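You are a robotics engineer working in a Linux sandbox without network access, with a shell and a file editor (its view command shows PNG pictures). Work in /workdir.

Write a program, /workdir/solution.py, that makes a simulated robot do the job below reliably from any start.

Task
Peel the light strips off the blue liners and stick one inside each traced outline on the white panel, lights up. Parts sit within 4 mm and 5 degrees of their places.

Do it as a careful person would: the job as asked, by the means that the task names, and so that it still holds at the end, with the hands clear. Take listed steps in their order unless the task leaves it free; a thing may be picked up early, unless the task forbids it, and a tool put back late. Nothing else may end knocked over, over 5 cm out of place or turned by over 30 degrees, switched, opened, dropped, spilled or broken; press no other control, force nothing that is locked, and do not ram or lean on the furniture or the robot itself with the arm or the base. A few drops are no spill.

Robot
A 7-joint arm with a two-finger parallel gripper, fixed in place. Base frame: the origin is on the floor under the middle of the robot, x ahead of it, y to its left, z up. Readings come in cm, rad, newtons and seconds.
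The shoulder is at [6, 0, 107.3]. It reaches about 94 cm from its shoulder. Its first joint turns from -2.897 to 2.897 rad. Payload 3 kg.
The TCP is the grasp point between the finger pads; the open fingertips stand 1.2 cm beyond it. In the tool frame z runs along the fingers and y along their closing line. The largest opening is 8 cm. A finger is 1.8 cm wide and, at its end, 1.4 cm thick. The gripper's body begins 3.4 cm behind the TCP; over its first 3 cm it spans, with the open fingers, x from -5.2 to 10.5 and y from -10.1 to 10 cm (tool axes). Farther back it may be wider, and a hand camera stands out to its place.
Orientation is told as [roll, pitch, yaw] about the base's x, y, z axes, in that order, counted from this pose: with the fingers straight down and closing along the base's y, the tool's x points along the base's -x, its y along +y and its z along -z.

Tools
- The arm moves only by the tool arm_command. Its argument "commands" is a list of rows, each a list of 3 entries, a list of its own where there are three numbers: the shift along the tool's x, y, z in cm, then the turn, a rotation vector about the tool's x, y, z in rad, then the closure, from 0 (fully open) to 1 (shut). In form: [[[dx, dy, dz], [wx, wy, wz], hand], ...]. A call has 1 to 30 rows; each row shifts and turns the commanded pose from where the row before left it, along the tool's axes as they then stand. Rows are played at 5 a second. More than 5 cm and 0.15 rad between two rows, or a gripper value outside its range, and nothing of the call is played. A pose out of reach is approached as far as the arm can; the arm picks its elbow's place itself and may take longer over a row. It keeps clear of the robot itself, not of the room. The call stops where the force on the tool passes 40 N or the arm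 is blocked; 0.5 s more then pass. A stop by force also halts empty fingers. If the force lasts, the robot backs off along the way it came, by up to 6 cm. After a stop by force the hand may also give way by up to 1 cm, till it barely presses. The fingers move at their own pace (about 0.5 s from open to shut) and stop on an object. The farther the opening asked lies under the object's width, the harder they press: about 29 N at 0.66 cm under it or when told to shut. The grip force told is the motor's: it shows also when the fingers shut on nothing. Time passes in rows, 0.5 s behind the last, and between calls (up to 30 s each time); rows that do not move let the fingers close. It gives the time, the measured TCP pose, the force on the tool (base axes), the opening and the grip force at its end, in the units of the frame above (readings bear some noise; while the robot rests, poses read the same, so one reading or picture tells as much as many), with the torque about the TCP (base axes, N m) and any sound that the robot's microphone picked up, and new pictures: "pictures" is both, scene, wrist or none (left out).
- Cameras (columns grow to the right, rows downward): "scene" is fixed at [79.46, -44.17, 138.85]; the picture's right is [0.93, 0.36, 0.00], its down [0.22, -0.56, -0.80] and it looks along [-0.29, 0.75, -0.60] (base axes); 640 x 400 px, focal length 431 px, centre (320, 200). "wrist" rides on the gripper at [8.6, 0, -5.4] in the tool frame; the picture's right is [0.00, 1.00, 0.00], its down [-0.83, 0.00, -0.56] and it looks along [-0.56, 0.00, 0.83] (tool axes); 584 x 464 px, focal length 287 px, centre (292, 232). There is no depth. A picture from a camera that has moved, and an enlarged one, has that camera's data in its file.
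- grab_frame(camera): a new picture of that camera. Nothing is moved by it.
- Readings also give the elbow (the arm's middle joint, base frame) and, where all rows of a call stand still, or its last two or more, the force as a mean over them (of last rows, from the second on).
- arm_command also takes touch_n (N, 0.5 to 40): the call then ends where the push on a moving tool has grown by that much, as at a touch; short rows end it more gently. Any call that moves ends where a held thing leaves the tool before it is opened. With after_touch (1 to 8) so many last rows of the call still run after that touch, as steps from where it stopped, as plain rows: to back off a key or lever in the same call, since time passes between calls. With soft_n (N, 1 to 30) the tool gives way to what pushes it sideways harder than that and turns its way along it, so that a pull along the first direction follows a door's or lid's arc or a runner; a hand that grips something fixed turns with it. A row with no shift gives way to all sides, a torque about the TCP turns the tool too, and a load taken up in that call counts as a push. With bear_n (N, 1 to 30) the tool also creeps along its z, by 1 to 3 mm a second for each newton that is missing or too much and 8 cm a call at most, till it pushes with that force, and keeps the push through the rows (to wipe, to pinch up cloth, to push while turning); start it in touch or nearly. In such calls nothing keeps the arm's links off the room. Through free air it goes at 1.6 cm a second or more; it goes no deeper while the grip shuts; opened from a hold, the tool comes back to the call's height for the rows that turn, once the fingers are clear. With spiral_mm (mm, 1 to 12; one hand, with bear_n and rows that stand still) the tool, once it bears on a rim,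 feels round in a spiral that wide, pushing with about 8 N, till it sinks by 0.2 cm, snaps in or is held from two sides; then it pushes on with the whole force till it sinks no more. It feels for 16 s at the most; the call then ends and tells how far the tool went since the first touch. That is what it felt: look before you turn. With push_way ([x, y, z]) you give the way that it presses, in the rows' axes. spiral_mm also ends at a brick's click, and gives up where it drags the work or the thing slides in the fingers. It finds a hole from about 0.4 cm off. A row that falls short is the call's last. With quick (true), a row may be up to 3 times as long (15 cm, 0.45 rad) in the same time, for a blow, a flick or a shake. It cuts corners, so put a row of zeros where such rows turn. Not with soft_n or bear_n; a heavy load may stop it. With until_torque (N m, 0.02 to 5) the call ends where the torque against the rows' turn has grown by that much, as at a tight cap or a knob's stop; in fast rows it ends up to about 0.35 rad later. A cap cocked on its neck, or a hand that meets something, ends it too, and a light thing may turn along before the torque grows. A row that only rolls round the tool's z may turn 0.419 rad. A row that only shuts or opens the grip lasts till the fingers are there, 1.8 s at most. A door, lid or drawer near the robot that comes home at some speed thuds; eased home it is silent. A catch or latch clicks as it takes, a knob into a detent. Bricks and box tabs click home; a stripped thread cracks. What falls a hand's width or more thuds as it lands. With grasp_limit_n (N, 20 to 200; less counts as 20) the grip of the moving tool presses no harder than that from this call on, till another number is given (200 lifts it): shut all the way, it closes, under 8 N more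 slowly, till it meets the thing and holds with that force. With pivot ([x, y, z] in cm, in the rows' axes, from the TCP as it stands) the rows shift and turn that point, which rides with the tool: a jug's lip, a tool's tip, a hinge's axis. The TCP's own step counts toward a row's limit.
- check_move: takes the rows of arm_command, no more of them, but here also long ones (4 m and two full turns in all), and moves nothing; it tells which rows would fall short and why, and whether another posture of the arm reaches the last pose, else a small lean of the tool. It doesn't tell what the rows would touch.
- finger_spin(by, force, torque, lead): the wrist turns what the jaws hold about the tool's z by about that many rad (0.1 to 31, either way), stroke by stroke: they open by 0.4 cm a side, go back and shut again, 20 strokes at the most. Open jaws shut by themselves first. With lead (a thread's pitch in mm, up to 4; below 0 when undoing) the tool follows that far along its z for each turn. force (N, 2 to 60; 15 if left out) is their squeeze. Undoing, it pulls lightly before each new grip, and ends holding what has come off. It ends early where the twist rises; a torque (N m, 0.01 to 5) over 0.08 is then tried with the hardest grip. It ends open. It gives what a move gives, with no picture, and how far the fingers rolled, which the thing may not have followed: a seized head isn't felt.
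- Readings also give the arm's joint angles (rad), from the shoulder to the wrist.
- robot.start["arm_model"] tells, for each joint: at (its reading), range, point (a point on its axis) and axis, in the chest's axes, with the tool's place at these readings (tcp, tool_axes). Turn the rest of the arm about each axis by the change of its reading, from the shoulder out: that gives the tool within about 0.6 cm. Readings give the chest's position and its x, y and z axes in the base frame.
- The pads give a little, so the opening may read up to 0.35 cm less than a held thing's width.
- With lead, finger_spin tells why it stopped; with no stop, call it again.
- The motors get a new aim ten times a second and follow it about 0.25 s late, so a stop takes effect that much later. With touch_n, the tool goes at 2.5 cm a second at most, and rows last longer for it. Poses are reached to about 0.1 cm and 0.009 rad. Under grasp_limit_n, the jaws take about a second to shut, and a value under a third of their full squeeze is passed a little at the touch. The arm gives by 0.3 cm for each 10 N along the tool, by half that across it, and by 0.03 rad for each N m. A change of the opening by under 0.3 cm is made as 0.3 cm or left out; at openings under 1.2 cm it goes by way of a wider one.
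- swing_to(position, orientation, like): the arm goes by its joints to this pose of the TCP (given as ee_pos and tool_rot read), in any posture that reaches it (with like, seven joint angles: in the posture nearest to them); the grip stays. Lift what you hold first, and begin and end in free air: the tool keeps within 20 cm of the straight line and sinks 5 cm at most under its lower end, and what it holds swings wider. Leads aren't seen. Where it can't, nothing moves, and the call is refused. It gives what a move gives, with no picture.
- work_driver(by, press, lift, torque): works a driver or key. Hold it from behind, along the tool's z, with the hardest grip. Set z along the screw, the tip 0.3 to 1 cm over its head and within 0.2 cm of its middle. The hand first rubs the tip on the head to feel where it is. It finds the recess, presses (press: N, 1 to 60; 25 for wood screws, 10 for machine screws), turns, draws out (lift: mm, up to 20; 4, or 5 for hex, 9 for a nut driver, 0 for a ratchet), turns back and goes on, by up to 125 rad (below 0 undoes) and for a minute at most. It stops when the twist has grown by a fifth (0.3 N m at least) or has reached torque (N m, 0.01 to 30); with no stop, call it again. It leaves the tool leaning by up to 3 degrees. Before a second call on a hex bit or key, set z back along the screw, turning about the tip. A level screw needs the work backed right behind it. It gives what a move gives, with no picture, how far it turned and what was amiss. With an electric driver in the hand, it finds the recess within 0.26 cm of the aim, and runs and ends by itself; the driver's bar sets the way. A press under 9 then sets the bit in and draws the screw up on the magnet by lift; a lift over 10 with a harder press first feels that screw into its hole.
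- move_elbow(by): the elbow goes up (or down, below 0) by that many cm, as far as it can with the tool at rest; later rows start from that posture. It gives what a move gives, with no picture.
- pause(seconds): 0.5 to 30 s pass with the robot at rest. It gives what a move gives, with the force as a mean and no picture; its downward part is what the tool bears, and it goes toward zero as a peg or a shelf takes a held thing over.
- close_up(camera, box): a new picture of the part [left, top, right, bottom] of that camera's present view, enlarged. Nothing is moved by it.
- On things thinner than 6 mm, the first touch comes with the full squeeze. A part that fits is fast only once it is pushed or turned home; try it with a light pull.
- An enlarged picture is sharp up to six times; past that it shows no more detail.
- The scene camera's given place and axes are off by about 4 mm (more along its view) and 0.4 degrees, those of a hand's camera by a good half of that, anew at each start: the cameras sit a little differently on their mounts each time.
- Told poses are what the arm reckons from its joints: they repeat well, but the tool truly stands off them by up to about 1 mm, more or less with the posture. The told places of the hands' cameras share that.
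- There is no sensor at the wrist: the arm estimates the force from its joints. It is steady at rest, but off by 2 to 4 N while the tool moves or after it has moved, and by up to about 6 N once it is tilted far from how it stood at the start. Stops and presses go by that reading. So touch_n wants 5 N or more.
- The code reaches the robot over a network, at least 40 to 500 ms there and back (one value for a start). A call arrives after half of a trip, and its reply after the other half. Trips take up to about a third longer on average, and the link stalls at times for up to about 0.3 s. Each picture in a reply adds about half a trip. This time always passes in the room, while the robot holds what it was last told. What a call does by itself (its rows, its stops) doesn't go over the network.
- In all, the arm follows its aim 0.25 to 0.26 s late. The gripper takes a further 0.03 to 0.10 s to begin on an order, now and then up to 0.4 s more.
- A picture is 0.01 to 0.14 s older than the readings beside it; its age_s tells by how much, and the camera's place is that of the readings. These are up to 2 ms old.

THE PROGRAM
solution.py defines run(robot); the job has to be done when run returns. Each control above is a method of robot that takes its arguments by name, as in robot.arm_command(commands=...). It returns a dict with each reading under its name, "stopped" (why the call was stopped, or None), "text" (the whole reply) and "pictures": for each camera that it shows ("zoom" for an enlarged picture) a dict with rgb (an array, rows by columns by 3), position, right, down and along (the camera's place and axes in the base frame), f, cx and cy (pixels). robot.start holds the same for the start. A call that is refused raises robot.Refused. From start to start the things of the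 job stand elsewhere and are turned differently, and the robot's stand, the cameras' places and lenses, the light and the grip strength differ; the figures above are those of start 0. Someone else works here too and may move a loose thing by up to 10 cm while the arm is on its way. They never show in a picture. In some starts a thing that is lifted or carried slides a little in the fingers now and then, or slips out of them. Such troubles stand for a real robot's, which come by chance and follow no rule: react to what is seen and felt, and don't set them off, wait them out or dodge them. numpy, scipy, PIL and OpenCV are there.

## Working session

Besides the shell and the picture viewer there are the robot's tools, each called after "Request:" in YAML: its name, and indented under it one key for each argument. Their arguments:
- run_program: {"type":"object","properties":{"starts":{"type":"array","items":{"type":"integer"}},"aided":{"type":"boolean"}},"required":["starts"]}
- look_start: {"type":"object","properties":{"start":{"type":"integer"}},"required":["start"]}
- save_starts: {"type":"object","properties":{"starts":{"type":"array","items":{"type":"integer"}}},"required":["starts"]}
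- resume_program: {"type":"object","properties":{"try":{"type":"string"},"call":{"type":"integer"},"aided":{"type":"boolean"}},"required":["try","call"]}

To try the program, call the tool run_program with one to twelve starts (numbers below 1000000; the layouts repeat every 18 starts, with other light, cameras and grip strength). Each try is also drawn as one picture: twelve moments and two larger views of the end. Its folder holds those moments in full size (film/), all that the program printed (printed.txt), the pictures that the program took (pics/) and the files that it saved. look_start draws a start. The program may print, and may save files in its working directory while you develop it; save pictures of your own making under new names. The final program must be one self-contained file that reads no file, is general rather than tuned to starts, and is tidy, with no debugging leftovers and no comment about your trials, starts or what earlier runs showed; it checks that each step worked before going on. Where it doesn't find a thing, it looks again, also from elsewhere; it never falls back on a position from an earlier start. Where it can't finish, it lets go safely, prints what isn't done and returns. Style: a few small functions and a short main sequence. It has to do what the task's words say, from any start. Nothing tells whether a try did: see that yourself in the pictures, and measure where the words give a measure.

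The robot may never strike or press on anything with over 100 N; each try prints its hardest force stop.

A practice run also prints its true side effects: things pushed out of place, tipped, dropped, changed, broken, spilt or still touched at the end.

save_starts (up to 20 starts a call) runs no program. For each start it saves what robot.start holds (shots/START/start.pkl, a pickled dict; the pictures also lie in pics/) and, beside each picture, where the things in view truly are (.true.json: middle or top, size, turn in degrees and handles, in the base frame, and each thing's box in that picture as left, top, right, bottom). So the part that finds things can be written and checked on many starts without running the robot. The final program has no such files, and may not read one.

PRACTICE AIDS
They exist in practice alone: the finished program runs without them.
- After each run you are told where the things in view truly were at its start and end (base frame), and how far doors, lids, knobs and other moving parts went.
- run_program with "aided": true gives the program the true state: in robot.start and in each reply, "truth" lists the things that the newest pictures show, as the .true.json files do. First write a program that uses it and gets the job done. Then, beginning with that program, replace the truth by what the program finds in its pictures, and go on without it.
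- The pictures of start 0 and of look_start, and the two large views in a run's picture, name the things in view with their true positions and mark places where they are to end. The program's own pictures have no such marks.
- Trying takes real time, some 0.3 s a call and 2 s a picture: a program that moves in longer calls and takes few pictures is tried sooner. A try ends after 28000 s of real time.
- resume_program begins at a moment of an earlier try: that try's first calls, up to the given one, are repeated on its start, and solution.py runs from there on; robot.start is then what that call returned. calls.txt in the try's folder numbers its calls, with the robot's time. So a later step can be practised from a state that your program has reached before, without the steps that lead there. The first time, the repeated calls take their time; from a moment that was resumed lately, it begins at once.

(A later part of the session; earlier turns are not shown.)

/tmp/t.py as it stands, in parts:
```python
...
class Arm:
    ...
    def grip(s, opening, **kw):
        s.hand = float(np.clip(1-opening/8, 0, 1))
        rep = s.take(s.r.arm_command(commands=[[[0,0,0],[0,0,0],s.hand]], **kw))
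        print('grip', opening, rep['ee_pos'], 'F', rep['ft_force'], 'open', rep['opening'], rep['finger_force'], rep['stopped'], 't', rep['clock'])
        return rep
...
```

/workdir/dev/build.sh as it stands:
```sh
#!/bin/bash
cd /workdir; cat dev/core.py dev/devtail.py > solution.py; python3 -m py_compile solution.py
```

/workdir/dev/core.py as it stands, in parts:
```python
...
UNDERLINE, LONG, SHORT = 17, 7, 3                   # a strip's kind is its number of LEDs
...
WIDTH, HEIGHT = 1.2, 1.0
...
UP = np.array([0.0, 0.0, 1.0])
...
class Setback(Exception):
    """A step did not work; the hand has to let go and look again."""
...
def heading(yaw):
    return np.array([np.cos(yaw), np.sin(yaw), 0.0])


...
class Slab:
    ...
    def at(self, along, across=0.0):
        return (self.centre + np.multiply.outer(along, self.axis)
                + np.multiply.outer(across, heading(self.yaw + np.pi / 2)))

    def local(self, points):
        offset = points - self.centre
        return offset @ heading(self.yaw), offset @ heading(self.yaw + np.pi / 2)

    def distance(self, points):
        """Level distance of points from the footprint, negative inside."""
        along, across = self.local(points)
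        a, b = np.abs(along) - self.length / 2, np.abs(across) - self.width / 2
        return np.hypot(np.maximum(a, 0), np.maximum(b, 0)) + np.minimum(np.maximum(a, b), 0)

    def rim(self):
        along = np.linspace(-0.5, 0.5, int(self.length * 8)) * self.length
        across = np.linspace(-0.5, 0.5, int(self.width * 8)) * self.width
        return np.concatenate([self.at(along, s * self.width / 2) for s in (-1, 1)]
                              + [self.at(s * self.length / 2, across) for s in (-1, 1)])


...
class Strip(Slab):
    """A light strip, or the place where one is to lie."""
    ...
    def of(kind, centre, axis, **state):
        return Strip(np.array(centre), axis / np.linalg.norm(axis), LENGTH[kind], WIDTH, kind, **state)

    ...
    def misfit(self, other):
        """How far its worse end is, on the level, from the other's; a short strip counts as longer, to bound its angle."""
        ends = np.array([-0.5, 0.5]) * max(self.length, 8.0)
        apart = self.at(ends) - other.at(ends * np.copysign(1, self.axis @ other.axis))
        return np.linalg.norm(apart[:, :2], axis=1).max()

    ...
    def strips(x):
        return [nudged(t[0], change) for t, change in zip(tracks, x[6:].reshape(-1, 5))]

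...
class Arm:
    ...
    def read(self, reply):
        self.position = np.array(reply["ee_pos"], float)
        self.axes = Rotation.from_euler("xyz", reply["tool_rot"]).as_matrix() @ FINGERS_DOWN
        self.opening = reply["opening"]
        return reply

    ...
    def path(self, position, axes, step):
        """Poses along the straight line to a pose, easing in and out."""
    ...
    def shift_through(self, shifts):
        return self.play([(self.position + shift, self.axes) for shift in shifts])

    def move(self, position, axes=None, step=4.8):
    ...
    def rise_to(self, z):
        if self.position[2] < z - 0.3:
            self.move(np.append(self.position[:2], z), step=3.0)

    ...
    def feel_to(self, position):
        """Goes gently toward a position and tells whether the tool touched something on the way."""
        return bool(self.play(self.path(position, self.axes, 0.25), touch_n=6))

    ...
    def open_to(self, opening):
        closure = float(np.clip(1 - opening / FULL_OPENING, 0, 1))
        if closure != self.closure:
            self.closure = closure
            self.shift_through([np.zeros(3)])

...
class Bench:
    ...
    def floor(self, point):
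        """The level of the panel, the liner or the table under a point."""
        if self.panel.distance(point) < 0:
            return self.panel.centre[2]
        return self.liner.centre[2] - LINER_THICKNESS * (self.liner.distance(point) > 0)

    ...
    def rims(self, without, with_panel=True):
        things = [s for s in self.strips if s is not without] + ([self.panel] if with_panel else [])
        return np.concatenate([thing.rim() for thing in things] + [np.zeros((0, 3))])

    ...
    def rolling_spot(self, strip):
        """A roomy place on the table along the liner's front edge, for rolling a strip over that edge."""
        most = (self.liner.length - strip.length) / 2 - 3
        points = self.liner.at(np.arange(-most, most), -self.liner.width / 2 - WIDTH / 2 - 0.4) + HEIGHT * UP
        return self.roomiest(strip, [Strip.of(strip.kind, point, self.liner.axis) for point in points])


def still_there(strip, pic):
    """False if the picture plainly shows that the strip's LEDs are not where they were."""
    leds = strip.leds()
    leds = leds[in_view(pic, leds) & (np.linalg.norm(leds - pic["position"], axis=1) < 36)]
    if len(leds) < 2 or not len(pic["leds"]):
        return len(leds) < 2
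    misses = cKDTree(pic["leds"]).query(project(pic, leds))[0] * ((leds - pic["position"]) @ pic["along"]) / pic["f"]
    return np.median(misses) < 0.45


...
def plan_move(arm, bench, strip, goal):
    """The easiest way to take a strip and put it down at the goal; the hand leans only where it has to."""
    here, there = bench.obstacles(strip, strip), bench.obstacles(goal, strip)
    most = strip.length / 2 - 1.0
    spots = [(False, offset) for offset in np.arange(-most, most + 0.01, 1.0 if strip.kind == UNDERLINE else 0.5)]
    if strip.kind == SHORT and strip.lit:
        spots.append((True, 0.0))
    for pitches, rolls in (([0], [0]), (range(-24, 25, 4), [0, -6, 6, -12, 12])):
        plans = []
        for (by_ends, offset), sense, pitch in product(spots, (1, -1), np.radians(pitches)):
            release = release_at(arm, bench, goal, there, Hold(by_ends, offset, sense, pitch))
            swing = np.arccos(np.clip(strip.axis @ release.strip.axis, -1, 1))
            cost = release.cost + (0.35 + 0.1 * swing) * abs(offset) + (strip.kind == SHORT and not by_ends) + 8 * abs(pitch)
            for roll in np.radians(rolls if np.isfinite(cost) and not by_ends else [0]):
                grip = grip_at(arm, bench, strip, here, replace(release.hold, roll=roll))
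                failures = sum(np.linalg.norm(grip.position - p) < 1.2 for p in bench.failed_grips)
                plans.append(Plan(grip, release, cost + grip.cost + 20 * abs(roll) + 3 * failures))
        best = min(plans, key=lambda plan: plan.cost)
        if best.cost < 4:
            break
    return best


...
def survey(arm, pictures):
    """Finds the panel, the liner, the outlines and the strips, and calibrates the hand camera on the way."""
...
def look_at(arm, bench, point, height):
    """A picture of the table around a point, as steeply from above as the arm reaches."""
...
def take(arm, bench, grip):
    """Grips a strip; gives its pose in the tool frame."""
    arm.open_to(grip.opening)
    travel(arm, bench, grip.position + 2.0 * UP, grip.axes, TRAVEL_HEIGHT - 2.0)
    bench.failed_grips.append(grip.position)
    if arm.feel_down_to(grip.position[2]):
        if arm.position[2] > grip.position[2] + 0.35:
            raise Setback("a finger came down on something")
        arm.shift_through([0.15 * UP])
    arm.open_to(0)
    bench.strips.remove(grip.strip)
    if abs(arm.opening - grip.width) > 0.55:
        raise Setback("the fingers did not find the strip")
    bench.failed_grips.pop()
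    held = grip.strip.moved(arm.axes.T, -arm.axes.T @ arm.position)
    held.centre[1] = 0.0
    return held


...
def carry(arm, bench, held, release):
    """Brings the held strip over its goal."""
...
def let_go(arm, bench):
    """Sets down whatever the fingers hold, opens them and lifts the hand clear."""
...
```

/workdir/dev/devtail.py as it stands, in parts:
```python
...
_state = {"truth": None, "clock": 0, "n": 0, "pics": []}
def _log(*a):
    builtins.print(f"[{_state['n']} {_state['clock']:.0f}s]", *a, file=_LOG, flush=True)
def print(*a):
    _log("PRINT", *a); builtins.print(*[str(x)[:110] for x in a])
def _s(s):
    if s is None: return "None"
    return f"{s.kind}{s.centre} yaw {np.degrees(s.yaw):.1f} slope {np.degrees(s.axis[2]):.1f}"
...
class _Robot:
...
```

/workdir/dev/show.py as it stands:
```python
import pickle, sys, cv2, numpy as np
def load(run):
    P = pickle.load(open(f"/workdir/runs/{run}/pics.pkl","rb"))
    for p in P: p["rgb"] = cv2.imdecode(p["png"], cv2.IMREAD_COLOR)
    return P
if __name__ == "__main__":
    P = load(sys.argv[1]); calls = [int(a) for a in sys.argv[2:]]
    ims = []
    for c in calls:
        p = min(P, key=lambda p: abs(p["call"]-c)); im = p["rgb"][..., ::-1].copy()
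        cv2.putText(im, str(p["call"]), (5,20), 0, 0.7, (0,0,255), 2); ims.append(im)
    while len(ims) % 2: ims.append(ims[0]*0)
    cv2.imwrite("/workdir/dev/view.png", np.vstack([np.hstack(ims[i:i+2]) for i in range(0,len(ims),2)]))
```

```bash
cd /workdir && grep -v "  cmd\|PLACE [0-9]*\[.*slope 0.0$\|  STRIP" runs/017_start0/log.txt | cut -c1-200 | tail -48; grep -h "TAKE" runs/017_start0/log.txt | wc -l
```

```text
[217 322s] HELD 7[69.27 37.17 78.5 ] yaw 45.3 slope -0.2  | err [-0.13  0.17 -0.1 ] 0.3 tilt 0 slid [0.05 0.07 0.04] [0.   0.1  0.09]
[227 336s] INSPECT 7[69.24 36.99 75.87] yaw 45.3 slope -0.0 lit  | err [-0.06  0.09 -0.13] 0.3 tilt 0 misfit 0.09 map 13 
[234 346s] INSPECT 3[23.15 46.94 75.08] yaw -127.0 slope -0.0 lit  | err [-0.35  0.24 -0.12] -0.0 tilt 32 misfit 57.2 map 13 
[234 346s] TAKE 3[23.15 46.94 75.08] yaw -127.0 slope -0.0 cost 1.6 ends room 0.6 offset 0.0 pitch -8 roll 0 goal PLACE 3[78.8  34.51 75.94] yaw 135.2 slope 0.0 room 0.6
[242 361s] HELD None  slid None None
[252 377s] PRINT the strip's lights are not seen between the fingers; looking again
[256 383s] INSPECT 3[45.56 30.88 75.2 ] yaw 135.2 slope -0.1 lit  | err [-0.04  0.08 -0.1 ] 0.2 tilt 0 misfit 26.53 map 13 
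[256 383s] TAKE 3[45.56 30.88 75.2 ] yaw 135.2 slope -0.1 cost 1.3 ends room 0.6 offset 0.0 pitch -8 roll 0 goal PLACE 3[78.8  34.51 75.94] yaw 135.2 slope 0.0 room 0.6
[263 395s] HELD 3[78.78 34.43 78.49] yaw 135.2 slope 0.2  | err [-0.12  0.13 -0.11] 0.2 tilt 0 slid [ 0.04  0.08 -0.03] [ 0.18 -0.   -0.01]
[273 409s] INSPECT 3[78.79 34.54 75.9 ] yaw -44.6 slope -0.0 lit  | err [-0.11  0.14 -0.1 ] -0.6 tilt 0 misfit 0.04 map 13 
[277 416s] INSPECT 3[73.45 17.18 75.42] yaw -31.4 slope 2.4 lit  | err [-0.25  0.28  0.22] -0.4 tilt 5 misfit 11.19 map 13 
[277 416s] TAKE 3[73.45 17.18 75.42] yaw -31.4 slope 2.4 cost 1.6 side room 0.6 offset 0.0 pitch 0 roll 0 goal PLACE 3[75.34 31.03 75.94] yaw -44.8 slope -0.0 room 0.6
[284 426s] HELD 3[75.24 31.2  78.45] yaw -44.5 slope 0.2  | err [-0.36  0.4   0.25] -0.5 tilt 3 slid [ 0.21  0.05 -0.02] [ 0.    0.17 -0.07]
[294 442s] INSPECT 3[75.61 30.78 75.91] yaw 135.6 slope 0.0 lit  | err [-0.09  0.08 -0.09] -0.4 tilt 0 misfit 0.37 map 13 
[294 442s] TAKE 3[75.61 30.78 75.91] yaw 135.6 slope 0.0 cost 0.2 ends room 0.6 offset 0.0 pitch 0 roll 0 goal PLACE 3[75.34 31.03 75.94] yaw 135.2 slope 0.0 room 0.6
[301 452s] HELD 3[75.3  31.07 78.43] yaw 134.9 slope 0.0  | err [-0.1   0.07 -0.07] -0.1 tilt 0 slid [-0.01  0.06  0.  ] [-0.17 -0.    0.21]
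[311 466s] INSPECT 3[75.39 31.15 75.92] yaw 135.7 slope 0.1 lit  | err [-0.11  0.15 -0.08] -0.3 tilt 0 misfit 0.16 map 12 
[311 466s] SEARCH for [17]
[316 472s] SEARCH ended [] []
[320 477s] INSPECT 3[81.15 25.36 74.92] yaw 29.8 slope -0.2 lit  | err [-0.05  0.06 -0.08] -0.2 tilt 0 misfit 11.14 map 12 
[320 477s] TAKE 3[81.15 25.36 74.92] yaw 29.8 slope -0.2 cost 9.8 side room 0.13 offset 1.5 pitch -8 roll 0 goal PLACE 3[71.87 27.58 75.94] yaw -44.9 slope -0.0 room 0.6
[324 483s] PRINT a finger came down on something; looking again
[326 486s] SEARCH for [17]
[331 492s] SEARCH ended [] []
[335 497s] INSPECT 3[81.13 25.37 74.96] yaw 29.8 slope -0.3 lit  | err [-0.07  0.07 -0.04] -0.2 tilt 0 misfit 11.11 map 12 
[335 497s] TAKE 3[81.13 25.37 74.96] yaw 29.8 slope -0.3 cost 13.5 side room 0.12 offset 1.5 pitch -8 roll 0 goal PLACE 3[71.87 27.58 75.94] yaw -44.9 slope -0.0 room 0.6
[339 503s] PRINT a finger came down on something; looking again
[341 506s] SEARCH for [17]
[364 534s] SEARCH ended [] []
[368 540s] INSPECT 3[81.18 25.36 74.9 ] yaw 29.8 slope -0.0 lit  | err [-0.02  0.06 -0.1 ] -0.2 tilt 0 misfit 11.16 map 12 
[368 540s] TAKE 3[81.18 25.36 74.9 ] yaw 29.8 slope -0.0 cost 15.6 side room 0.14 offset 1.5 pitch -8 roll 0 goal PLACE 3[71.87 27.58 75.94] yaw -44.9 slope -0.0 room 0.6
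[378 556s] HELD 3[71.94 27.6  78.18] yaw -44.8 slope 0.4  | err [ 0.04  0.1  -0.12] 0.2 tilt 0 slid [ 0.04  0.03 -0.01] [-0.04  0.15 -0.31]
[383 566s] SEARCH for [17]
[400 588s] SEARCH ended [] []
[404 594s] INSPECT 3[71.68 27.63 75.89] yaw 135.1 slope -0.0 lit  | err [-0.12  0.13 -0.11] 0.1 tilt 0 misfit 0.2 map 13 
[404 594s] TAKE 3[71.68 27.63 75.89] yaw 135.1 slope -0.0 cost 0.2 ends room 0.6 offset 0.0 pitch 0 roll 0 goal PLACE 3[71.87 27.58 75.94] yaw 135.1 slope 0.0 room 0.6
[411 603s] HELD 3[71.81 27.59 78.48] yaw 135.2 slope -0.2  | err [-0.09  0.09 -0.12] 0.2 tilt 0 slid [ 0.03  0.06 -0.04] [0.08 0.   0.12]
[421 618s] INSPECT 3[71.89 27.63 75.9 ] yaw 134.9 slope 0.0 lit  | err [-0.11  0.13 -0.1 ] -0.1 tilt 0 misfit 0.07 map 13 
[425 623s] INSPECT 7[57.18 23.87 75.21] yaw 52.2 slope 0.3 lit  | err [-0.12  0.07 -0.09] 0.2 tilt 0 misfit 17.93 map 13 
[425 623s] TAKE 7[57.18 23.87 75.21] yaw 52.2 slope 0.3 cost 1.1 side room 0.6 offset 2.5 pitch 0 roll 0 goal PLACE 7[72.85 33.51 75.94] yaw 45.0 slope 0.0 room 0.6
[432 633s] HELD 7[72.71 33.48 78.42] yaw 45.3 slope -0.6  | err [-0.09  0.08 -0.08] 0.3 tilt 1 slid [0.16 0.09 0.03] [-0.    0.18  0.6 ]
[442 648s] INSPECT 7[72.81 33.56 75.88] yaw 44.9 slope 0.0 lit  | err [-0.09  0.16 -0.12] -0.1 tilt 0 misfit 0.07 map 13 
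[445 653s] INSPECT 17[87.15  5.17 74.91] yaw 69.9 slope 0.0 lit  | err [-0.05  0.17 -0.09] -0.1 tilt 0 misfit 57.11 map 13 
[445 653s] TAKE 17[87.15  5.17 74.91] yaw 69.9 slope 0.0 cost 4.0 side room 0.6 offset 0.0 pitch -8 roll -6 goal PLACE 17[53.58 38.91 75.94] yaw -44.9 slope 0.0 room 0.6
[452 668s] HELD 17[53.52 38.93 80.27] yaw -45.3 slope -0.2  | err [-0.08  0.03 -0.13] -0.3 tilt 5 slid [0.11 0.04 0.02] [ 0.01 -0.55  0.08]
[462 682s] INSPECT 17[53.52 38.86 75.91] yaw -45.1 slope -0.1 lit  | err [-0.08  0.06 -0.09] -0.1 tilt 0 misfit 0.11 map 13 
[472 696s] REVIEW open 0 map 13
[472 696s] PRINT 13 of 13 outlines hold their strips.
18
```

View /workdir/runs/017_start16/film.png

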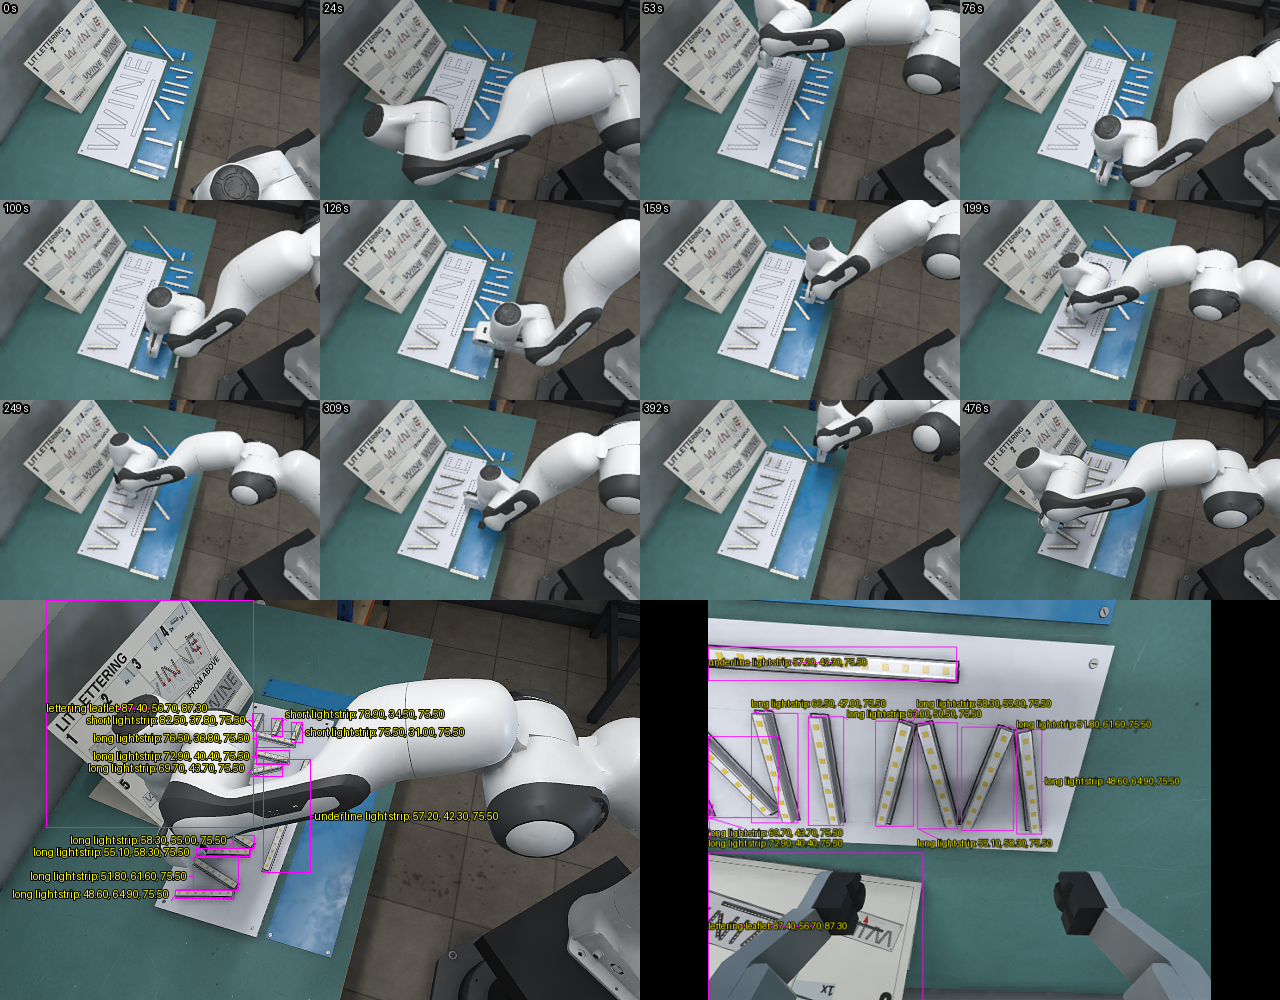

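```bash
cd /workdir && python3 dev/show.py 017_start0 234 311 320 368 && grep "^\[3[12][0-9] \|^\[33[5-9]\|^\[3[67][0-9]" runs/017_start0/log.txt | grep "cmd\|TAKE" | cut -c1-260 | sed -n '4,40p'
```

```text
[317 474s]   cmd 1 [78.31, 22.06, 95.55] [0.002, -0.004, 0.55] F [2.1, 0.8, 0.4] op 2.38 q [0.288, 0.785, 0.01, 1.192, -0.007, 1.161, -0.251] 
[318 475s]   cmd 4 [81.11, 25.36, 81.46] [-0.004, -0.065, 0.518] F [1.2, 1.2, 0.4] op 2.38 q [0.316, 1.107, 0.016, 1.0, -0.005, 0.97, -0.194] 
[320 477s] TAKE 3[81.15 25.36 74.92] yaw 29.8 slope -0.2 cost 9.8 side room 0.13 offset 1.5 pitch -8 roll 0 goal PLACE 3[71.87 27.58 75.94] yaw -44.9 slope -0.0 room 0.6
[321 479s]   cmd 1 [81.06, 25.32, 81.39] [-0.004, -0.065, 0.518] F [1.0, 1.3, -0.2] op 1.58 q [0.314, 1.105, 0.016, 1.005, -0.005, 0.969, -0.194] 
[322 480s]   cmd 1 [82.34, 25.99, 78.05] [0.0, -0.141, 0.518] F [0.8, 0.4, 0.7] op 1.58 q [0.309, 1.192, 0.028, 0.955, 0.003, 0.857, -0.204] 
[323 481s]   cmd 1 [82.34, 26.14, 77.3] [0.0, -0.141, 0.518] F [1.7, -0.3, 1.0] op 1.58 q [0.311, 1.21, 0.028, 0.941, 0.003, 0.853, -0.202] 
[324 483s]   cmd 10 [82.32, 26.1, 76.3] [0.0, -0.14, 0.518] F [0.4, 0.6, 0.4] op 1.56 q [0.311, 1.234, 0.028, 0.923, 0.002, 0.846, -0.202] stopped in row 8: the force on the tool changed by as much as was asked; the commanded pose now lies on the row's line, a
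[325 484s]   cmd 2 [82.28, 26.06, 79.3] [0.0, -0.14, 0.518] F [0.4, 0.2, 0.5] op 1.58 q [0.309, 1.161, 0.03, 0.979, 0.002, 0.864, -0.202] 
[326 486s]   cmd 5 [72.8, 22.76, 84.92] [0.0, -0.143, 0.518] F [0.9, 1.4, 0.6] op 1.58 q [0.291, 0.695, 0.038, 1.688, 0.005, 0.621, -0.204] 
[327 487s]   cmd 1 [72.9, 22.84, 87.01] [0.0, -0.14, 0.518] F [0.7, 0.7, 2.0] op 1.58 q [0.29, 0.661, 0.04, 1.684, 0.005, 0.66, -0.202] 
[328 489s]   cmd 1 [72.92, 22.85, 87.0] [0.0, -0.14, 0.518] F [0.7, 0.7, 1.9] op 8.01 q [0.291, 0.661, 0.04, 1.682, 0.005, 0.661, -0.202] 
[329 490s]   cmd 3 [78.29, 21.97, 95.49] [0.005, 0.004, 0.55] F [0.6, 0.8, -0.5] op 8.01 q [0.274, 0.791, 0.03, 1.182, -0.017, 1.175, -0.246] 
[335 497s] TAKE 3[81.13 25.37 74.96] yaw 29.8 slope -0.3 cost 13.5 side room 0.12 offset 1.5 pitch -8 roll 0 goal PLACE 3[71.87 27.58 75.94] yaw -44.9 slope -0.0 room 0.6
[336 499s]   cmd 1 [81.16, 25.34, 81.42] [-0.007, -0.07, 0.52] F [0.5, 2.5, 0.3] op 1.65 q [0.307, 1.103, 0.028, 1.009, -0.023, 0.958, -0.188] 
[337 500s]   cmd 1 [82.35, 26.05, 78.19] [0.005, -0.141, 0.519] F [0.7, 0.3, 1.7] op 1.65 q [0.298, 1.192, 0.044, 0.953, -0.01, 0.86, -0.202] 
[338 501s]   cmd 1 [82.24, 26.11, 77.22] [-0.004, -0.14, 0.52] F [0.0, 1.1, 1.5] op 1.65 q [0.304, 1.206, 0.038, 0.951, -0.016, 0.846, -0.195] 
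[339 503s]   cmd 9 [82.21, 26.02, 76.33] [-0.002, -0.138, 0.52] F [-1.4, 0.7, 1.4] op 1.65 q [0.304, 1.227, 0.04, 0.937, -0.016, 0.843, -0.197] stopped in row 8: the force on the tool changed by as much as was asked; the commanded pose now lies on the row's li
[362 533s]   cmd 9 [79.94, 9.61, 109.63] [-0.004, 0.0, 0.475] F [-0.8, -0.2, 0.5] op 8.01 q [0.133, 0.7, -0.005, 0.976, -0.002, 1.466, -0.346] 
[365 537s]   cmd 1 [79.91, 9.65, 109.65] [-0.005, 0.0, 0.475] F [-0.6, 0.1, 0.8] op 2.35 q [0.134, 0.698, -0.005, 0.977, -0.002, 1.464, -0.346] 
[366 539s]   cmd 9 [81.28, 25.52, 81.55] [0.0, -0.071, 0.52] F [0.6, 1.1, 0.8] op 2.35 q [0.302, 1.11, 0.038, 0.991, -0.023, 0.97, -0.19] 
[368 540s] TAKE 3[81.18 25.36 74.9 ] yaw 29.8 slope -0.0 cost 15.6 side room 0.14 offset 1.5 pitch -8 roll 0 goal PLACE 3[71.87 27.58 75.94] yaw -44.9 slope -0.0 room 0.6
[369 542s]   cmd 1 [81.21, 25.49, 81.54] [0.002, -0.071, 0.52] F [1.5, 0.7, 0.9] op 1.54 q [0.302, 1.108, 0.038, 0.997, -0.023, 0.969, -0.19] 
[370 544s]   cmd 1 [82.29, 26.04, 77.94] [0.0, -0.142, 0.522] F [1.7, 1.1, -0.3] op 1.54 q [0.298, 1.19, 0.047, 0.96, -0.017, 0.853, -0.197] 
[371 545s]   cmd 1 [82.36, 26.03, 77.43] [0.0, -0.143, 0.522] F [0.4, -0.2, 0.9] op 1.54 q [0.298, 1.206, 0.047, 0.949, -0.017, 0.848, -0.199] 
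[372 548s]   cmd 11 [82.39, 26.02, 75.62] [0.0, -0.142, 0.52] F [1.2, 2.0, 0.4] op 1.54 q [0.298, 1.251, 0.045, 0.909, -0.019, 0.841, -0.199] stopped in row 11: the force on the tool changed by as much as was asked; the commanded pose now lies on the row's lin
[373 549s]   cmd 1 [82.37, 26.01, 75.76] [0.0, -0.143, 0.522] F [0.8, 1.9, 0.2] op 1.54 q [0.298, 1.248, 0.045, 0.913, -0.019, 0.841, -0.199] 
[374 550s]   cmd 1 [82.36, 26.0, 75.73] [0.0, -0.143, 0.522] F [0.7, 1.9, 0.1] op 1.1 q [0.298, 1.25, 0.045, 0.913, -0.019, 0.841, -0.199] 
[375 552s]   cmd 2 [82.31, 26.01, 78.89] [0.002, -0.136, 0.52] F [1.5, 1.2, -0.2] op 1.1 q [0.297, 1.175, 0.047, 0.963, -0.019, 0.871, -0.197] 
[376 555s]   cmd 14 [72.93, 26.6, 78.96] [-0.005, -0.147, -0.782] F [0.5, 1.5, 0.3] op 1.1 q [0.642, 0.908, -0.295, 1.496, 0.136, 0.721, 1.145] 
[379 558s]   cmd 1 [72.9, 26.64, 78.32] [0.002, -0.138, -0.782] F [0.9, 0.6, 0.5] op 1.1 q [0.632, 0.918, -0.284, 1.492, 0.147, 0.709, 1.136] 
```

View /workdir/dev/view.png

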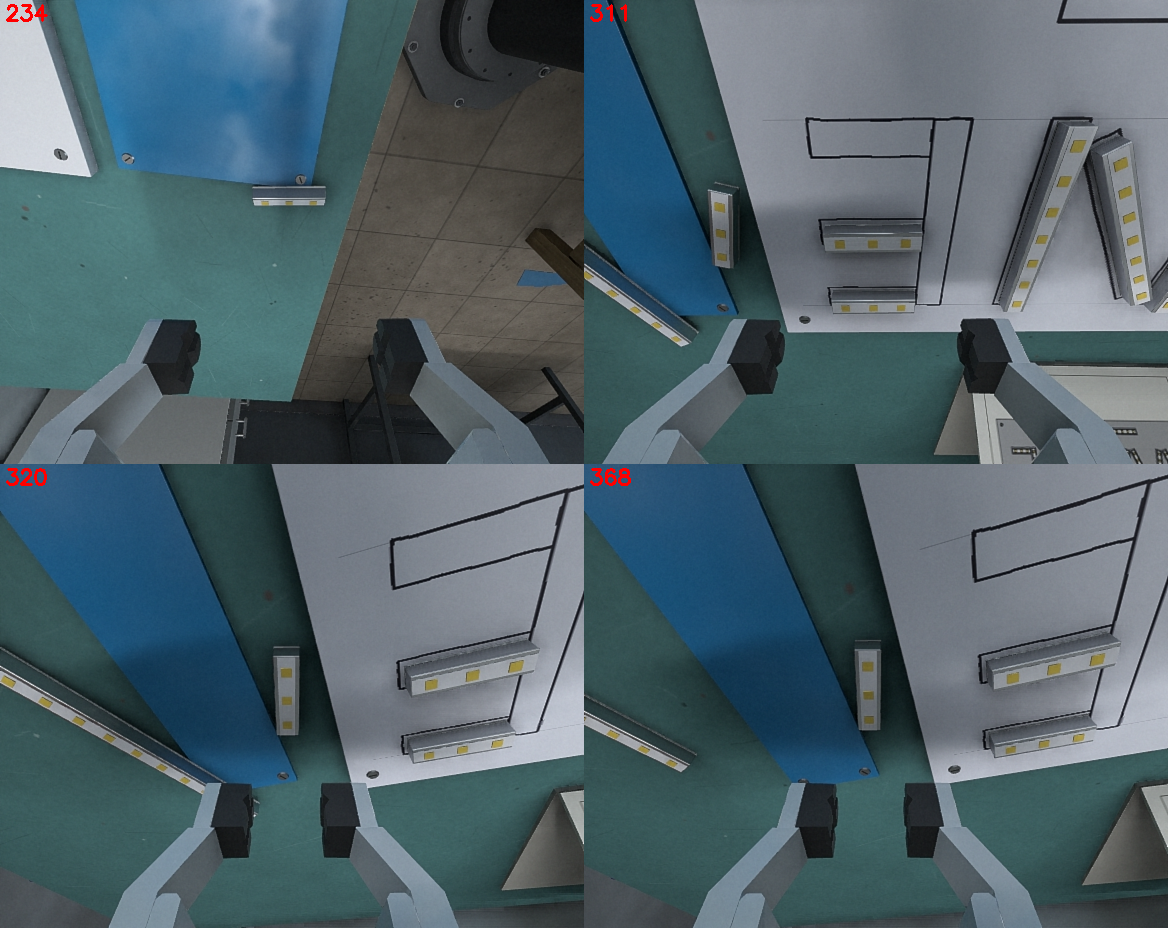

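```bash
cd /workdir && python3 - <<'E'
s=open('dev/core.py').read()
old=s[s.index("    bench.failed_grips.append(grip.position)\n"):s.index("    arm.open_to(0)\n")]
new='''    bench.failed_grips.append(grip.position)
    for sideways in (0.0, 0.15, -0.15):
        position = grip.position + sideways * grip.axes[:, 1]
        arm.move(position + 1.3 * UP, grip.axes)
        touched = arm.feel_to(position)
        if arm.position[2] < position[2] + 0.35:
            break
    else:
        raise Setback("a finger came down on something")
    if touched:
        arm.shift_through([0.15 * UP])
'''
s=s.replace(old,new)
s=s.replace("return np.median(misses) < 0.45","return np.median(misses) < (0.45 if strip.settled else 0.9)")
s=s.replace("cost = release.cost + (0.35 + 0.1 * swing) * abs(offset) + (strip.kind == SHORT and not by_ends) + 8 * abs(pitch)",
"cost = (release.cost + 0.35 * abs(offset) + 0.1 * swing * (1 + abs(offset)) + 8 * abs(pitch)\n                    + (strip.kind == SHORT and not by_ends))")
open('dev/core.py','w').write(s)
E
grep -n "travel(arm, bench, grip.position" dev/core.py; python3 dev/show.py 010_start5 292 324 381 400; python3 -c "
import sys; sys.path.insert(0,'dev')
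from show import load
P=load('010_start5'); p=[p for p in P if p['call']==324][0]; T=p['truth']; print(type(T)); print(T[0] if isinstance(T,list) else T)"
```

```text
924:    travel(arm, bench, grip.position + 2.0 * UP, grip.axes, TRAVEL_HEIGHT - 2.0)
<class 'list'>
{'name': 'long light strip', 'centre': [34.1, 58.0, 75.5], 'size': [11.0, 1.2, 1.0], 'yaw': -151.0, 'tilt': 0, 'foot_top_z': [75.0, 76.0]}
```

View /workdir/dev/view.png

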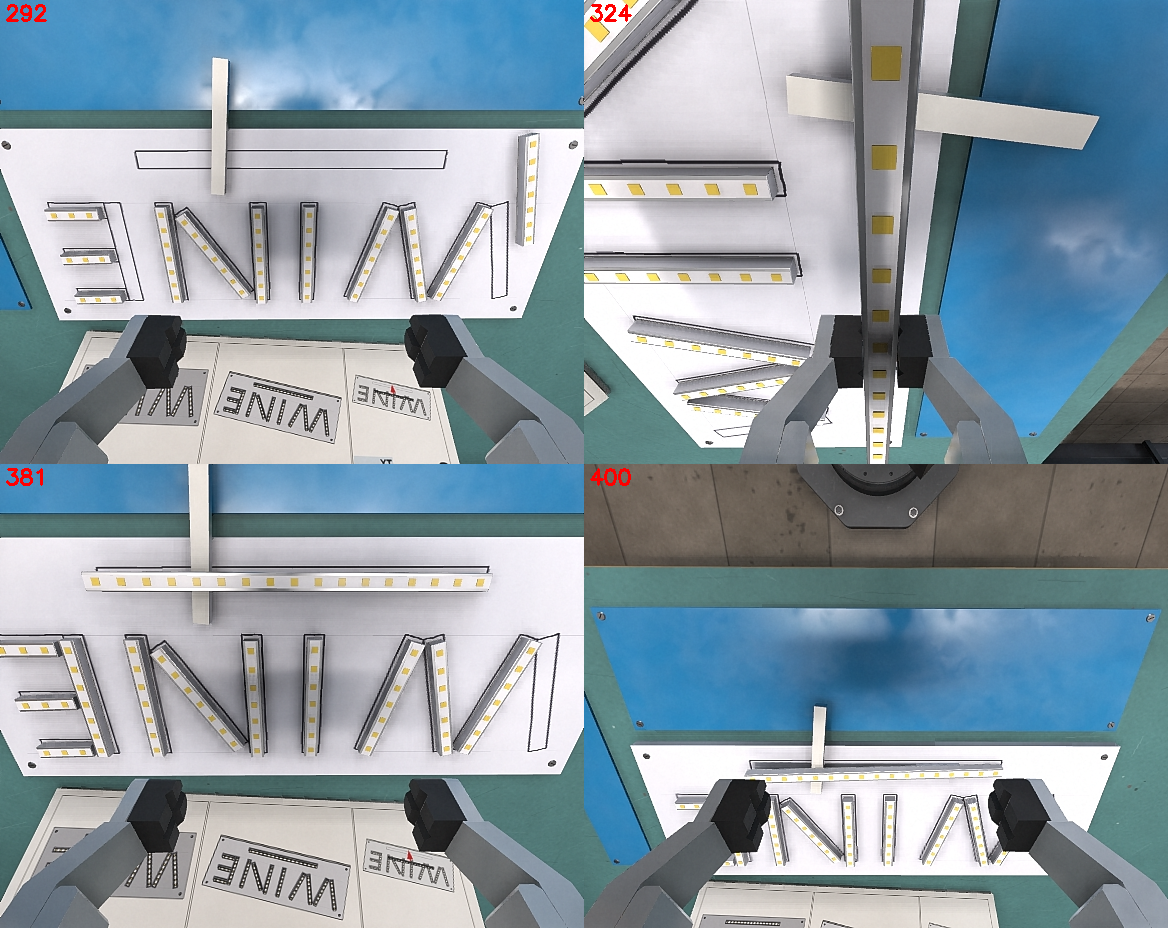

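```bash
cd /workdir && sed -i 's/travel(arm, bench, grip.position + 2.0 \* UP, grip.axes, TRAVEL_HEIGHT - 2.0)/travel(arm, bench, grip.position + 2.0 * UP, grip.axes, TRAVEL_HEIGHT - 2.0)/' dev/core.py && cat > dev/exp_scramble.py <<'E'

# ======== experiment: overturn strips (needs aid), then go on ========
def _true_strips(arm):
    T = arm.robot.grab_frame(camera="scene").get("truth") or []
    T += arm.robot.grab_frame(camera="wrist").get("truth") or []
    out = []
    for t in T:
        kind = {28: 17, 11: 7, 5: 3}.get(round(t["size"][0])) if "strip" in t["name"] else None
        if kind:
            s = Strip.of(kind, np.array(t["centre"]) + 0.45 * UP, heading(np.radians(t["yaw"])), lit=t["tilt"] < 45); s.tilt = t["tilt"]
            out.append(s)
    return out

def scramble(robot, jobs):
    arm = Arm(robot); p0, a0 = arm.position, arm.axes
    bench = survey(arm, robot.start["pictures"])
    rng = np.random.default_rng(int(abs(p0[0]) * 1000))
    for kind, rolls, where in jobs(rng):
        try:
            cands = [s for s in bench.strips if s.kind == kind and s.lit]
            strip = min(cands, key=lambda s: abs(bench.liner.local(s.centre)[0]))
            for k in range(rolls + 1):
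                look_at(arm, bench, strip.centre, 20)
                true = min((s for s in _true_strips(arm) if s.kind == kind), key=lambda s: np.linalg.norm(s.centre - strip.centre))
                _log("SCRAMBLE", kind, k, _s(true), "tilt", true.tilt)
                bench.strips = [s for s in bench.strips if s is not strip and not (s.kind == kind and s.misfit(true) < 1.5)] + [true]
                strip = true
                if k < rolls:
                    goal = bench.rolling_spot(strip)
                else:
                    for _ in range(3000):
                        v = {"panel": rng.uniform(-9, 8), "liner": rng.uniform(-23, -13), "edge": rng.uniform(-12, -8)}[where]
                        p = bench.panel.at(rng.uniform(-26, 20), v); p[2] = bench.floor(p) + HEIGHT
                        goal = Strip.of(kind, p, heading(rng.uniform(-3.14, 3.14)))
                        on_panel = bench.panel.distance(goal.rim()).min() < 0.3
                        if on_panel: goal.centre[2] = bench.panel.centre[2] + HEIGHT
                        if goal.distance(bench.rims(strip, False)).min() > 2.2 and bench.panel.local(goal.ends)[1].max() < 10 and bench.panel.local(goal.ends)[1].min() > -25 and (where != "liner" or not on_panel): break
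                strip.lit = False
                plan = plan_move(arm, bench, strip, goal)
                if not np.isfinite(plan.cost): _log("SCRAMBLE no plan"); break
                arm.rise_to(bench.panel.centre[2] + 5)
                held = take(arm, bench, plan.grip); carry(arm, bench, held, plan.release)
                (roll_over if k < rolls else put_down)(arm, bench, held, plan.release)
                strip = bench.strips[-1]; bench.tries.clear()
        except Setback as e:
            _log("SCRAMBLE setback", e); let_go(arm, bench)
    return arm, bench, p0, a0

def _jobs(rng):
    jobs = [(7, r, w) for r, w in zip(rng.permutation([1, 2, 3, 2]), ("panel", "panel", "liner", "edge"))]
    jobs += [(3, r, w) for r, w in zip(rng.permutation([1, 2, 3]), ("panel", "liner", "panel"))]
    return jobs + [(17, rng.integers(1, 3), "liner")]

def run(robot):
    try:
        r = _Robot(robot)
        arm, bench, p0, a0 = scramble(r, _jobs)
        _log("TOUR")
        for along in (-20, 0, 20):
            for across in (-18, -2):
                look_at(arm, bench, bench.panel.at(along, across), 26)
        for s in [s for s in bench.strips if not s.lit]:
            look_at(arm, bench, s.centre, 16)
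    finally: pickle.dump(_state["pics"], open("pics.pkl", "wb"))
E
cat dev/core.py dev/devtail.py dev/exp_scramble.py > solution.py
```

```text
(no output)
```

Request:
run_program:
  starts: [1,19,25]
  aided: true

```text
start 1: the program crashed; ended at 384 s after 260 calls; force stops 0; side effects: none; picture: runs/018_start1/film.png
truly, at the start (base frame, cm): long light strip middle [21.3, 52.9, 74.7], turned 103.0 degrees; long light strip middle [45.9, 17.3, 74.8], turned 45.0 degrees; long light strip middle [28.1, 35.1, 74.8], turned 45.0 degrees; long light strip middle [40.0, 23.3, 74.8], turned 45.0 degrees; long light strip middle [10.0, 46.8, 74.5], turned 79.0 degrees; long light strip middle [47.2, 6.1, 74.7], turned -32.0 degrees; long light strip middle [34.0, 29.2, 74.8], turned 45.0 degrees; long light strip middle [69.7, 5.9, 74.5], turned 42.0 degrees; long light strip middle [31.0, 32.2, 74.8], turned 45.0 degrees; short light strip middle [25.1, 38.1, 74.8], turned 45.0 degrees; short light strip middle [51.2, 16.3, 74.8], turned -128.0 degrees; short light strip middle [37.0, 26.2, 74.8], turned 45.0 degrees; underline light strip middle [68.0, 12.9, 74.8], turned 45.0 degrees; lettering leaflet middle [71.9, 51.6, 87.3], turned -39.0 degrees
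truly, at the end (base frame, cm): 
Traceback (most recent call last):
  File "solution.py", line 1211, in run
    arm, bench, p0, a0 = scramble(r, _jobs)
                         ~~~~~~~~^^^^^^^^^^
  File "solution.py", line 1178, in scramble
    true = min((s for s in _true_strips(arm) if s.kind == kind), key=lambda s: np.linalg.norm(s.centre - strip.centre))
ValueError: min() iterable argument is empty

start 19: the program crashed; ended at 323 s after 207 calls; force stops 0; side effects: none; picture: runs/018_start19/film.png
truly, at the start (base frame, cm): long light strip middle [21.3, 52.9, 74.7], turned 103.0 degrees; long light strip middle [45.9, 17.3, 74.8], turned 45.0 degrees; long light strip middle [28.1, 35.1, 74.8], turned 45.0 degrees; long light strip middle [39.9, 23.3, 74.8], turned 45.0 degrees; long light strip middle [10.0, 46.8, 74.5], turned 79.0 degrees; long light strip middle [47.2, 6.2, 74.7], turned -32.0 degrees; long light strip middle [34.0, 29.2, 74.8], turned 45.0 degrees; long light strip middle [69.7, 6.0, 74.5], turned 42.0 degrees; long light strip middle [31.0, 32.2, 74.8], turned 45.0 degrees; short light strip middle [25.1, 38.1, 74.8], turned 45.0 degrees; short light strip middle [51.2, 16.3, 74.8], turned -127.0 degrees; short light strip middle [37.0, 26.2, 74.8], turned 45.0 degrees; underline light strip middle [68.0, 12.9, 74.8], turned 45.0 degrees; lettering leaflet middle [71.9, 51.6, 87.3], turned -39.0 degrees
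truly, at the end (base frame, cm): 
Traceback (most recent call last):
  File "solution.py", line 1211, in run
    arm, bench, p0, a0 = scramble(r, _jobs)
                         ~~~~~~~~^^^^^^^^^^
  File "solution.py", line 1178, in scramble
    true = min((s for s in _true_strips(arm) if s.kind == kind), key=lambda s: np.linalg.norm(s.centre - strip.centre))
ValueError: min() iterable argument is empty

start 25: the program crashed; ended at 304 s after 173 calls; force stops 0; side effects: none; picture: runs/018_start25/film.png
truly, at the start (base frame, cm): long light strip middle [25.4, 61.2, 74.5], turned -96.0 degrees; long light strip middle [53.3, 25.9, 74.8], turned -154.0 degrees; long light strip middle [38.7, 45.7, 74.8], turned 45.0 degrees; long light strip middle [50.6, 33.9, 74.8], turned 45.0 degrees; long light strip middle [35.4, 55.4, 74.8], turned 101.0 degrees; long light strip middle [62.4, 22.0, 74.8], turned 45.0 degrees; long light strip middle [44.6, 39.8, 74.8], turned 45.0 degrees; long light strip middle [68.1, 18.3, 74.7], turned -151.0 degrees; long light strip middle [41.6, 42.8, 74.8], turned 45.0 degrees; short light strip middle [31.8, 45.0, 74.8], turned -119.0 degrees; short light strip middle [59.5, 25.0, 74.8], turned 45.0 degrees; short light strip middle [47.6, 36.8, 74.8], turned 45.0 degrees; underline light strip middle [84.6, 22.3, 74.7], turned -155.0 degrees
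truly, at the end (base frame, cm): 
Traceback (most recent call last):
  File "solution.py", line 1211, in run
    arm, bench, p0, a0 = scramble(r, _jobs)
                         ~~~~~~~~^^^^^^^^^^
  File "solution.py", line 1178, in scramble
    true = min((s for s in _true_strips(arm) if s.kind == kind), key=lambda s: np.linalg.norm(s.centre - strip.centre))
ValueError: min() iterable argument is empty
```

```bash
cd /workdir && for s in 1 19 25; do echo == $s; grep "SCRAMBLE" runs/018_start$s/log.txt | cut -c1-150; tail -3 runs/018_start$s/log.txt | cut -c1-250; done
```

```text
== 1
[39 55s] SCRAMBLE 7 0 7[34.   29.2  75.25] yaw 45.0 slope 0.0 tilt 0
[58 84s] SCRAMBLE 7 1 7[34.6  19.8  75.35] yaw 135.0 slope 0.0 tilt 90
[77 113s] SCRAMBLE 7 2 7[31.1  23.5  75.25] yaw 135.0 slope 0.0 tilt 180
[96 142s] SCRAMBLE 7 3 7[31.   23.3  75.35] yaw 135.0 slope 0.0 tilt 90
[114 167s] SCRAMBLE 7 0 7[40.   23.3  75.25] yaw 45.0 slope 0.0 tilt 0
[133 196s] SCRAMBLE 7 1 7[33.9  20.5  75.35] yaw -45.0 slope 0.0 tilt 90
[152 226s] SCRAMBLE 7 2 7[33.9  20.5  75.25] yaw -45.0 slope 0.0 tilt 180
[156 233s] SCRAMBLE setback the arm did not reach its aim
[165 243s] SCRAMBLE 7 0 7[31.   32.2  75.25] yaw 45.0 slope 0.0 tilt 0
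[184 271s] SCRAMBLE 7 1 7[22.4  30.2  74.95] yaw 137.0 slope 0.0 tilt 0
[205 303s] SCRAMBLE 7 2 7[18.3  36.   75.35] yaw 135.0 slope 0.0 tilt 90
[223 329s] SCRAMBLE 7 0 7[28.1  35.1  75.25] yaw 45.0 slope 0.0 tilt 0
[242 358s] SCRAMBLE 7 1 7[23.2  31.1  75.35] yaw 135.0 slope 0.0 tilt 90
[254 377s]   cmd 5 [33.41, 40.14, 86.96] [-0.003, -0.003, 2.517] F [1.6, 0.5, -1.7] op 1.82 q [1.499, 0.202, -0.506, 2.447, 0.204, 0.522, -1.693] 
[255 378s]   cmd 1 [33.42, 40.14, 86.95] [-0.003, -0.003, 2.517] F [1.7, 0.4, -1.9] op 8.0 q [1.499, 0.204, -0.506, 2.445, 0.204, 0.522, -1.693] 
[256 382s]   cmd 19 [40.48, 29.42, 87.24] [0.0, 0.3, 0.743] F [0.9, 0.8, -1.9] op 8.0 q [1.595, 0.321, -0.878, 2.327, 0.293, 0.935, -0.253] 
== 19
[39 57s] SCRAMBLE 7 0 7[34.   29.2  75.25] yaw 45.0 slope 0.0 tilt 0
[58 87s] SCRAMBLE 7 1 7[18.2  36.1  75.35] yaw 135.0 slope 0.0 tilt 90
[77 117s] SCRAMBLE 7 2 7[18.3  36.2  75.25] yaw 135.0 slope 0.0 tilt 180
[96 147s] SCRAMBLE 7 3 7[18.3  36.   75.35] yaw 135.0 slope 0.0 tilt 90
[114 174s] SCRAMBLE 7 0 7[39.9  23.3  75.25] yaw 45.0 slope 0.0 tilt 0
[133 205s] SCRAMBLE 7 1 7[33.8  20.5  75.35] yaw -45.0 slope 0.0 tilt 90
[151 232s] SCRAMBLE 7 0 7[31.   32.2  75.25] yaw 45.0 slope 0.0 tilt 0
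[170 263s] SCRAMBLE 7 1 7[33.8  20.4  75.35] yaw -45.0 slope 0.0 tilt 90
[189 294s] SCRAMBLE 7 2 7[31.1  23.4  75.25] yaw -45.0 slope 0.0 tilt 180
[201 317s]   cmd 5 [43.82, 20.85, 86.99] [0.002, 0.012, 0.9] F [-0.6, -1.4, -0.6] op 2.0 q [0.45, 0.056, 0.052, 2.618, -0.014, 0.478, -0.386] 
[202 318s]   cmd 1 [43.84, 20.85, 86.97] [0.002, 0.012, 0.9] F [-0.6, -1.4, -0.5] op 7.99 q [0.452, 0.058, 0.052, 2.618, -0.014, 0.48, -0.386] 
[203 320s]   cmd 6 [31.01, 38.89, 87.23] [-0.009, 0.298, 0.89] F [-0.4, -0.3, -0.3] op 7.99 q [0.719, 0.232, 0.272, 2.304, -0.051, 0.913, 0.14] 
== 25
[39 67s] SCRAMBLE 7 0 7[44.6  39.8  75.25] yaw 45.0 slope 0.0 tilt 0
[58 101s] SCRAMBLE 7 1 7[40.8  33.1  74.95] yaw -45.0 slope 0.0 tilt 0
[78 136s] SCRAMBLE 7 2 7[40.8  33.1  74.95] yaw -45.0 slope 0.0 tilt 0
[99 173s] SCRAMBLE 7 3 7[41.6  33.8  75.35] yaw -45.0 slope 0.0 tilt 90
[117 203s] SCRAMBLE 7 0 7[50.6  33.9  75.25] yaw 45.0 slope 0.0 tilt 0
[136 237s] SCRAMBLE 7 1 7[43.8  31.9  75.35] yaw -45.0 slope 0.0 tilt 90
[155 271s] SCRAMBLE 7 2 7[43.8  31.8  75.25] yaw -45.0 slope 0.0 tilt 180
[167 296s]   cmd 5 [62.42, 46.36, 86.86] [0.005, -0.003, 2.209] F [1.1, 0.2, -0.6] op 2.01 q [0.621, 0.801, 0.087, 1.4, -0.072, 0.951, -1.485] 
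[168 297s]   cmd 1 [62.43, 46.38, 86.88] [0.005, -0.003, 2.209] F [1.3, 0.2, -0.3] op 7.99 q [0.621, 0.801, 0.087, 1.398, -0.072, 0.951, -1.485] 
[169 301s]   cmd 15 [44.69, 46.23, 87.17] [0.002, 0.293, 0.827] F [1.3, 0.4, -0.3] op 7.99 q [0.984, 0.574, -0.131, 1.744, 0.093, 1.124, -0.014] 
```

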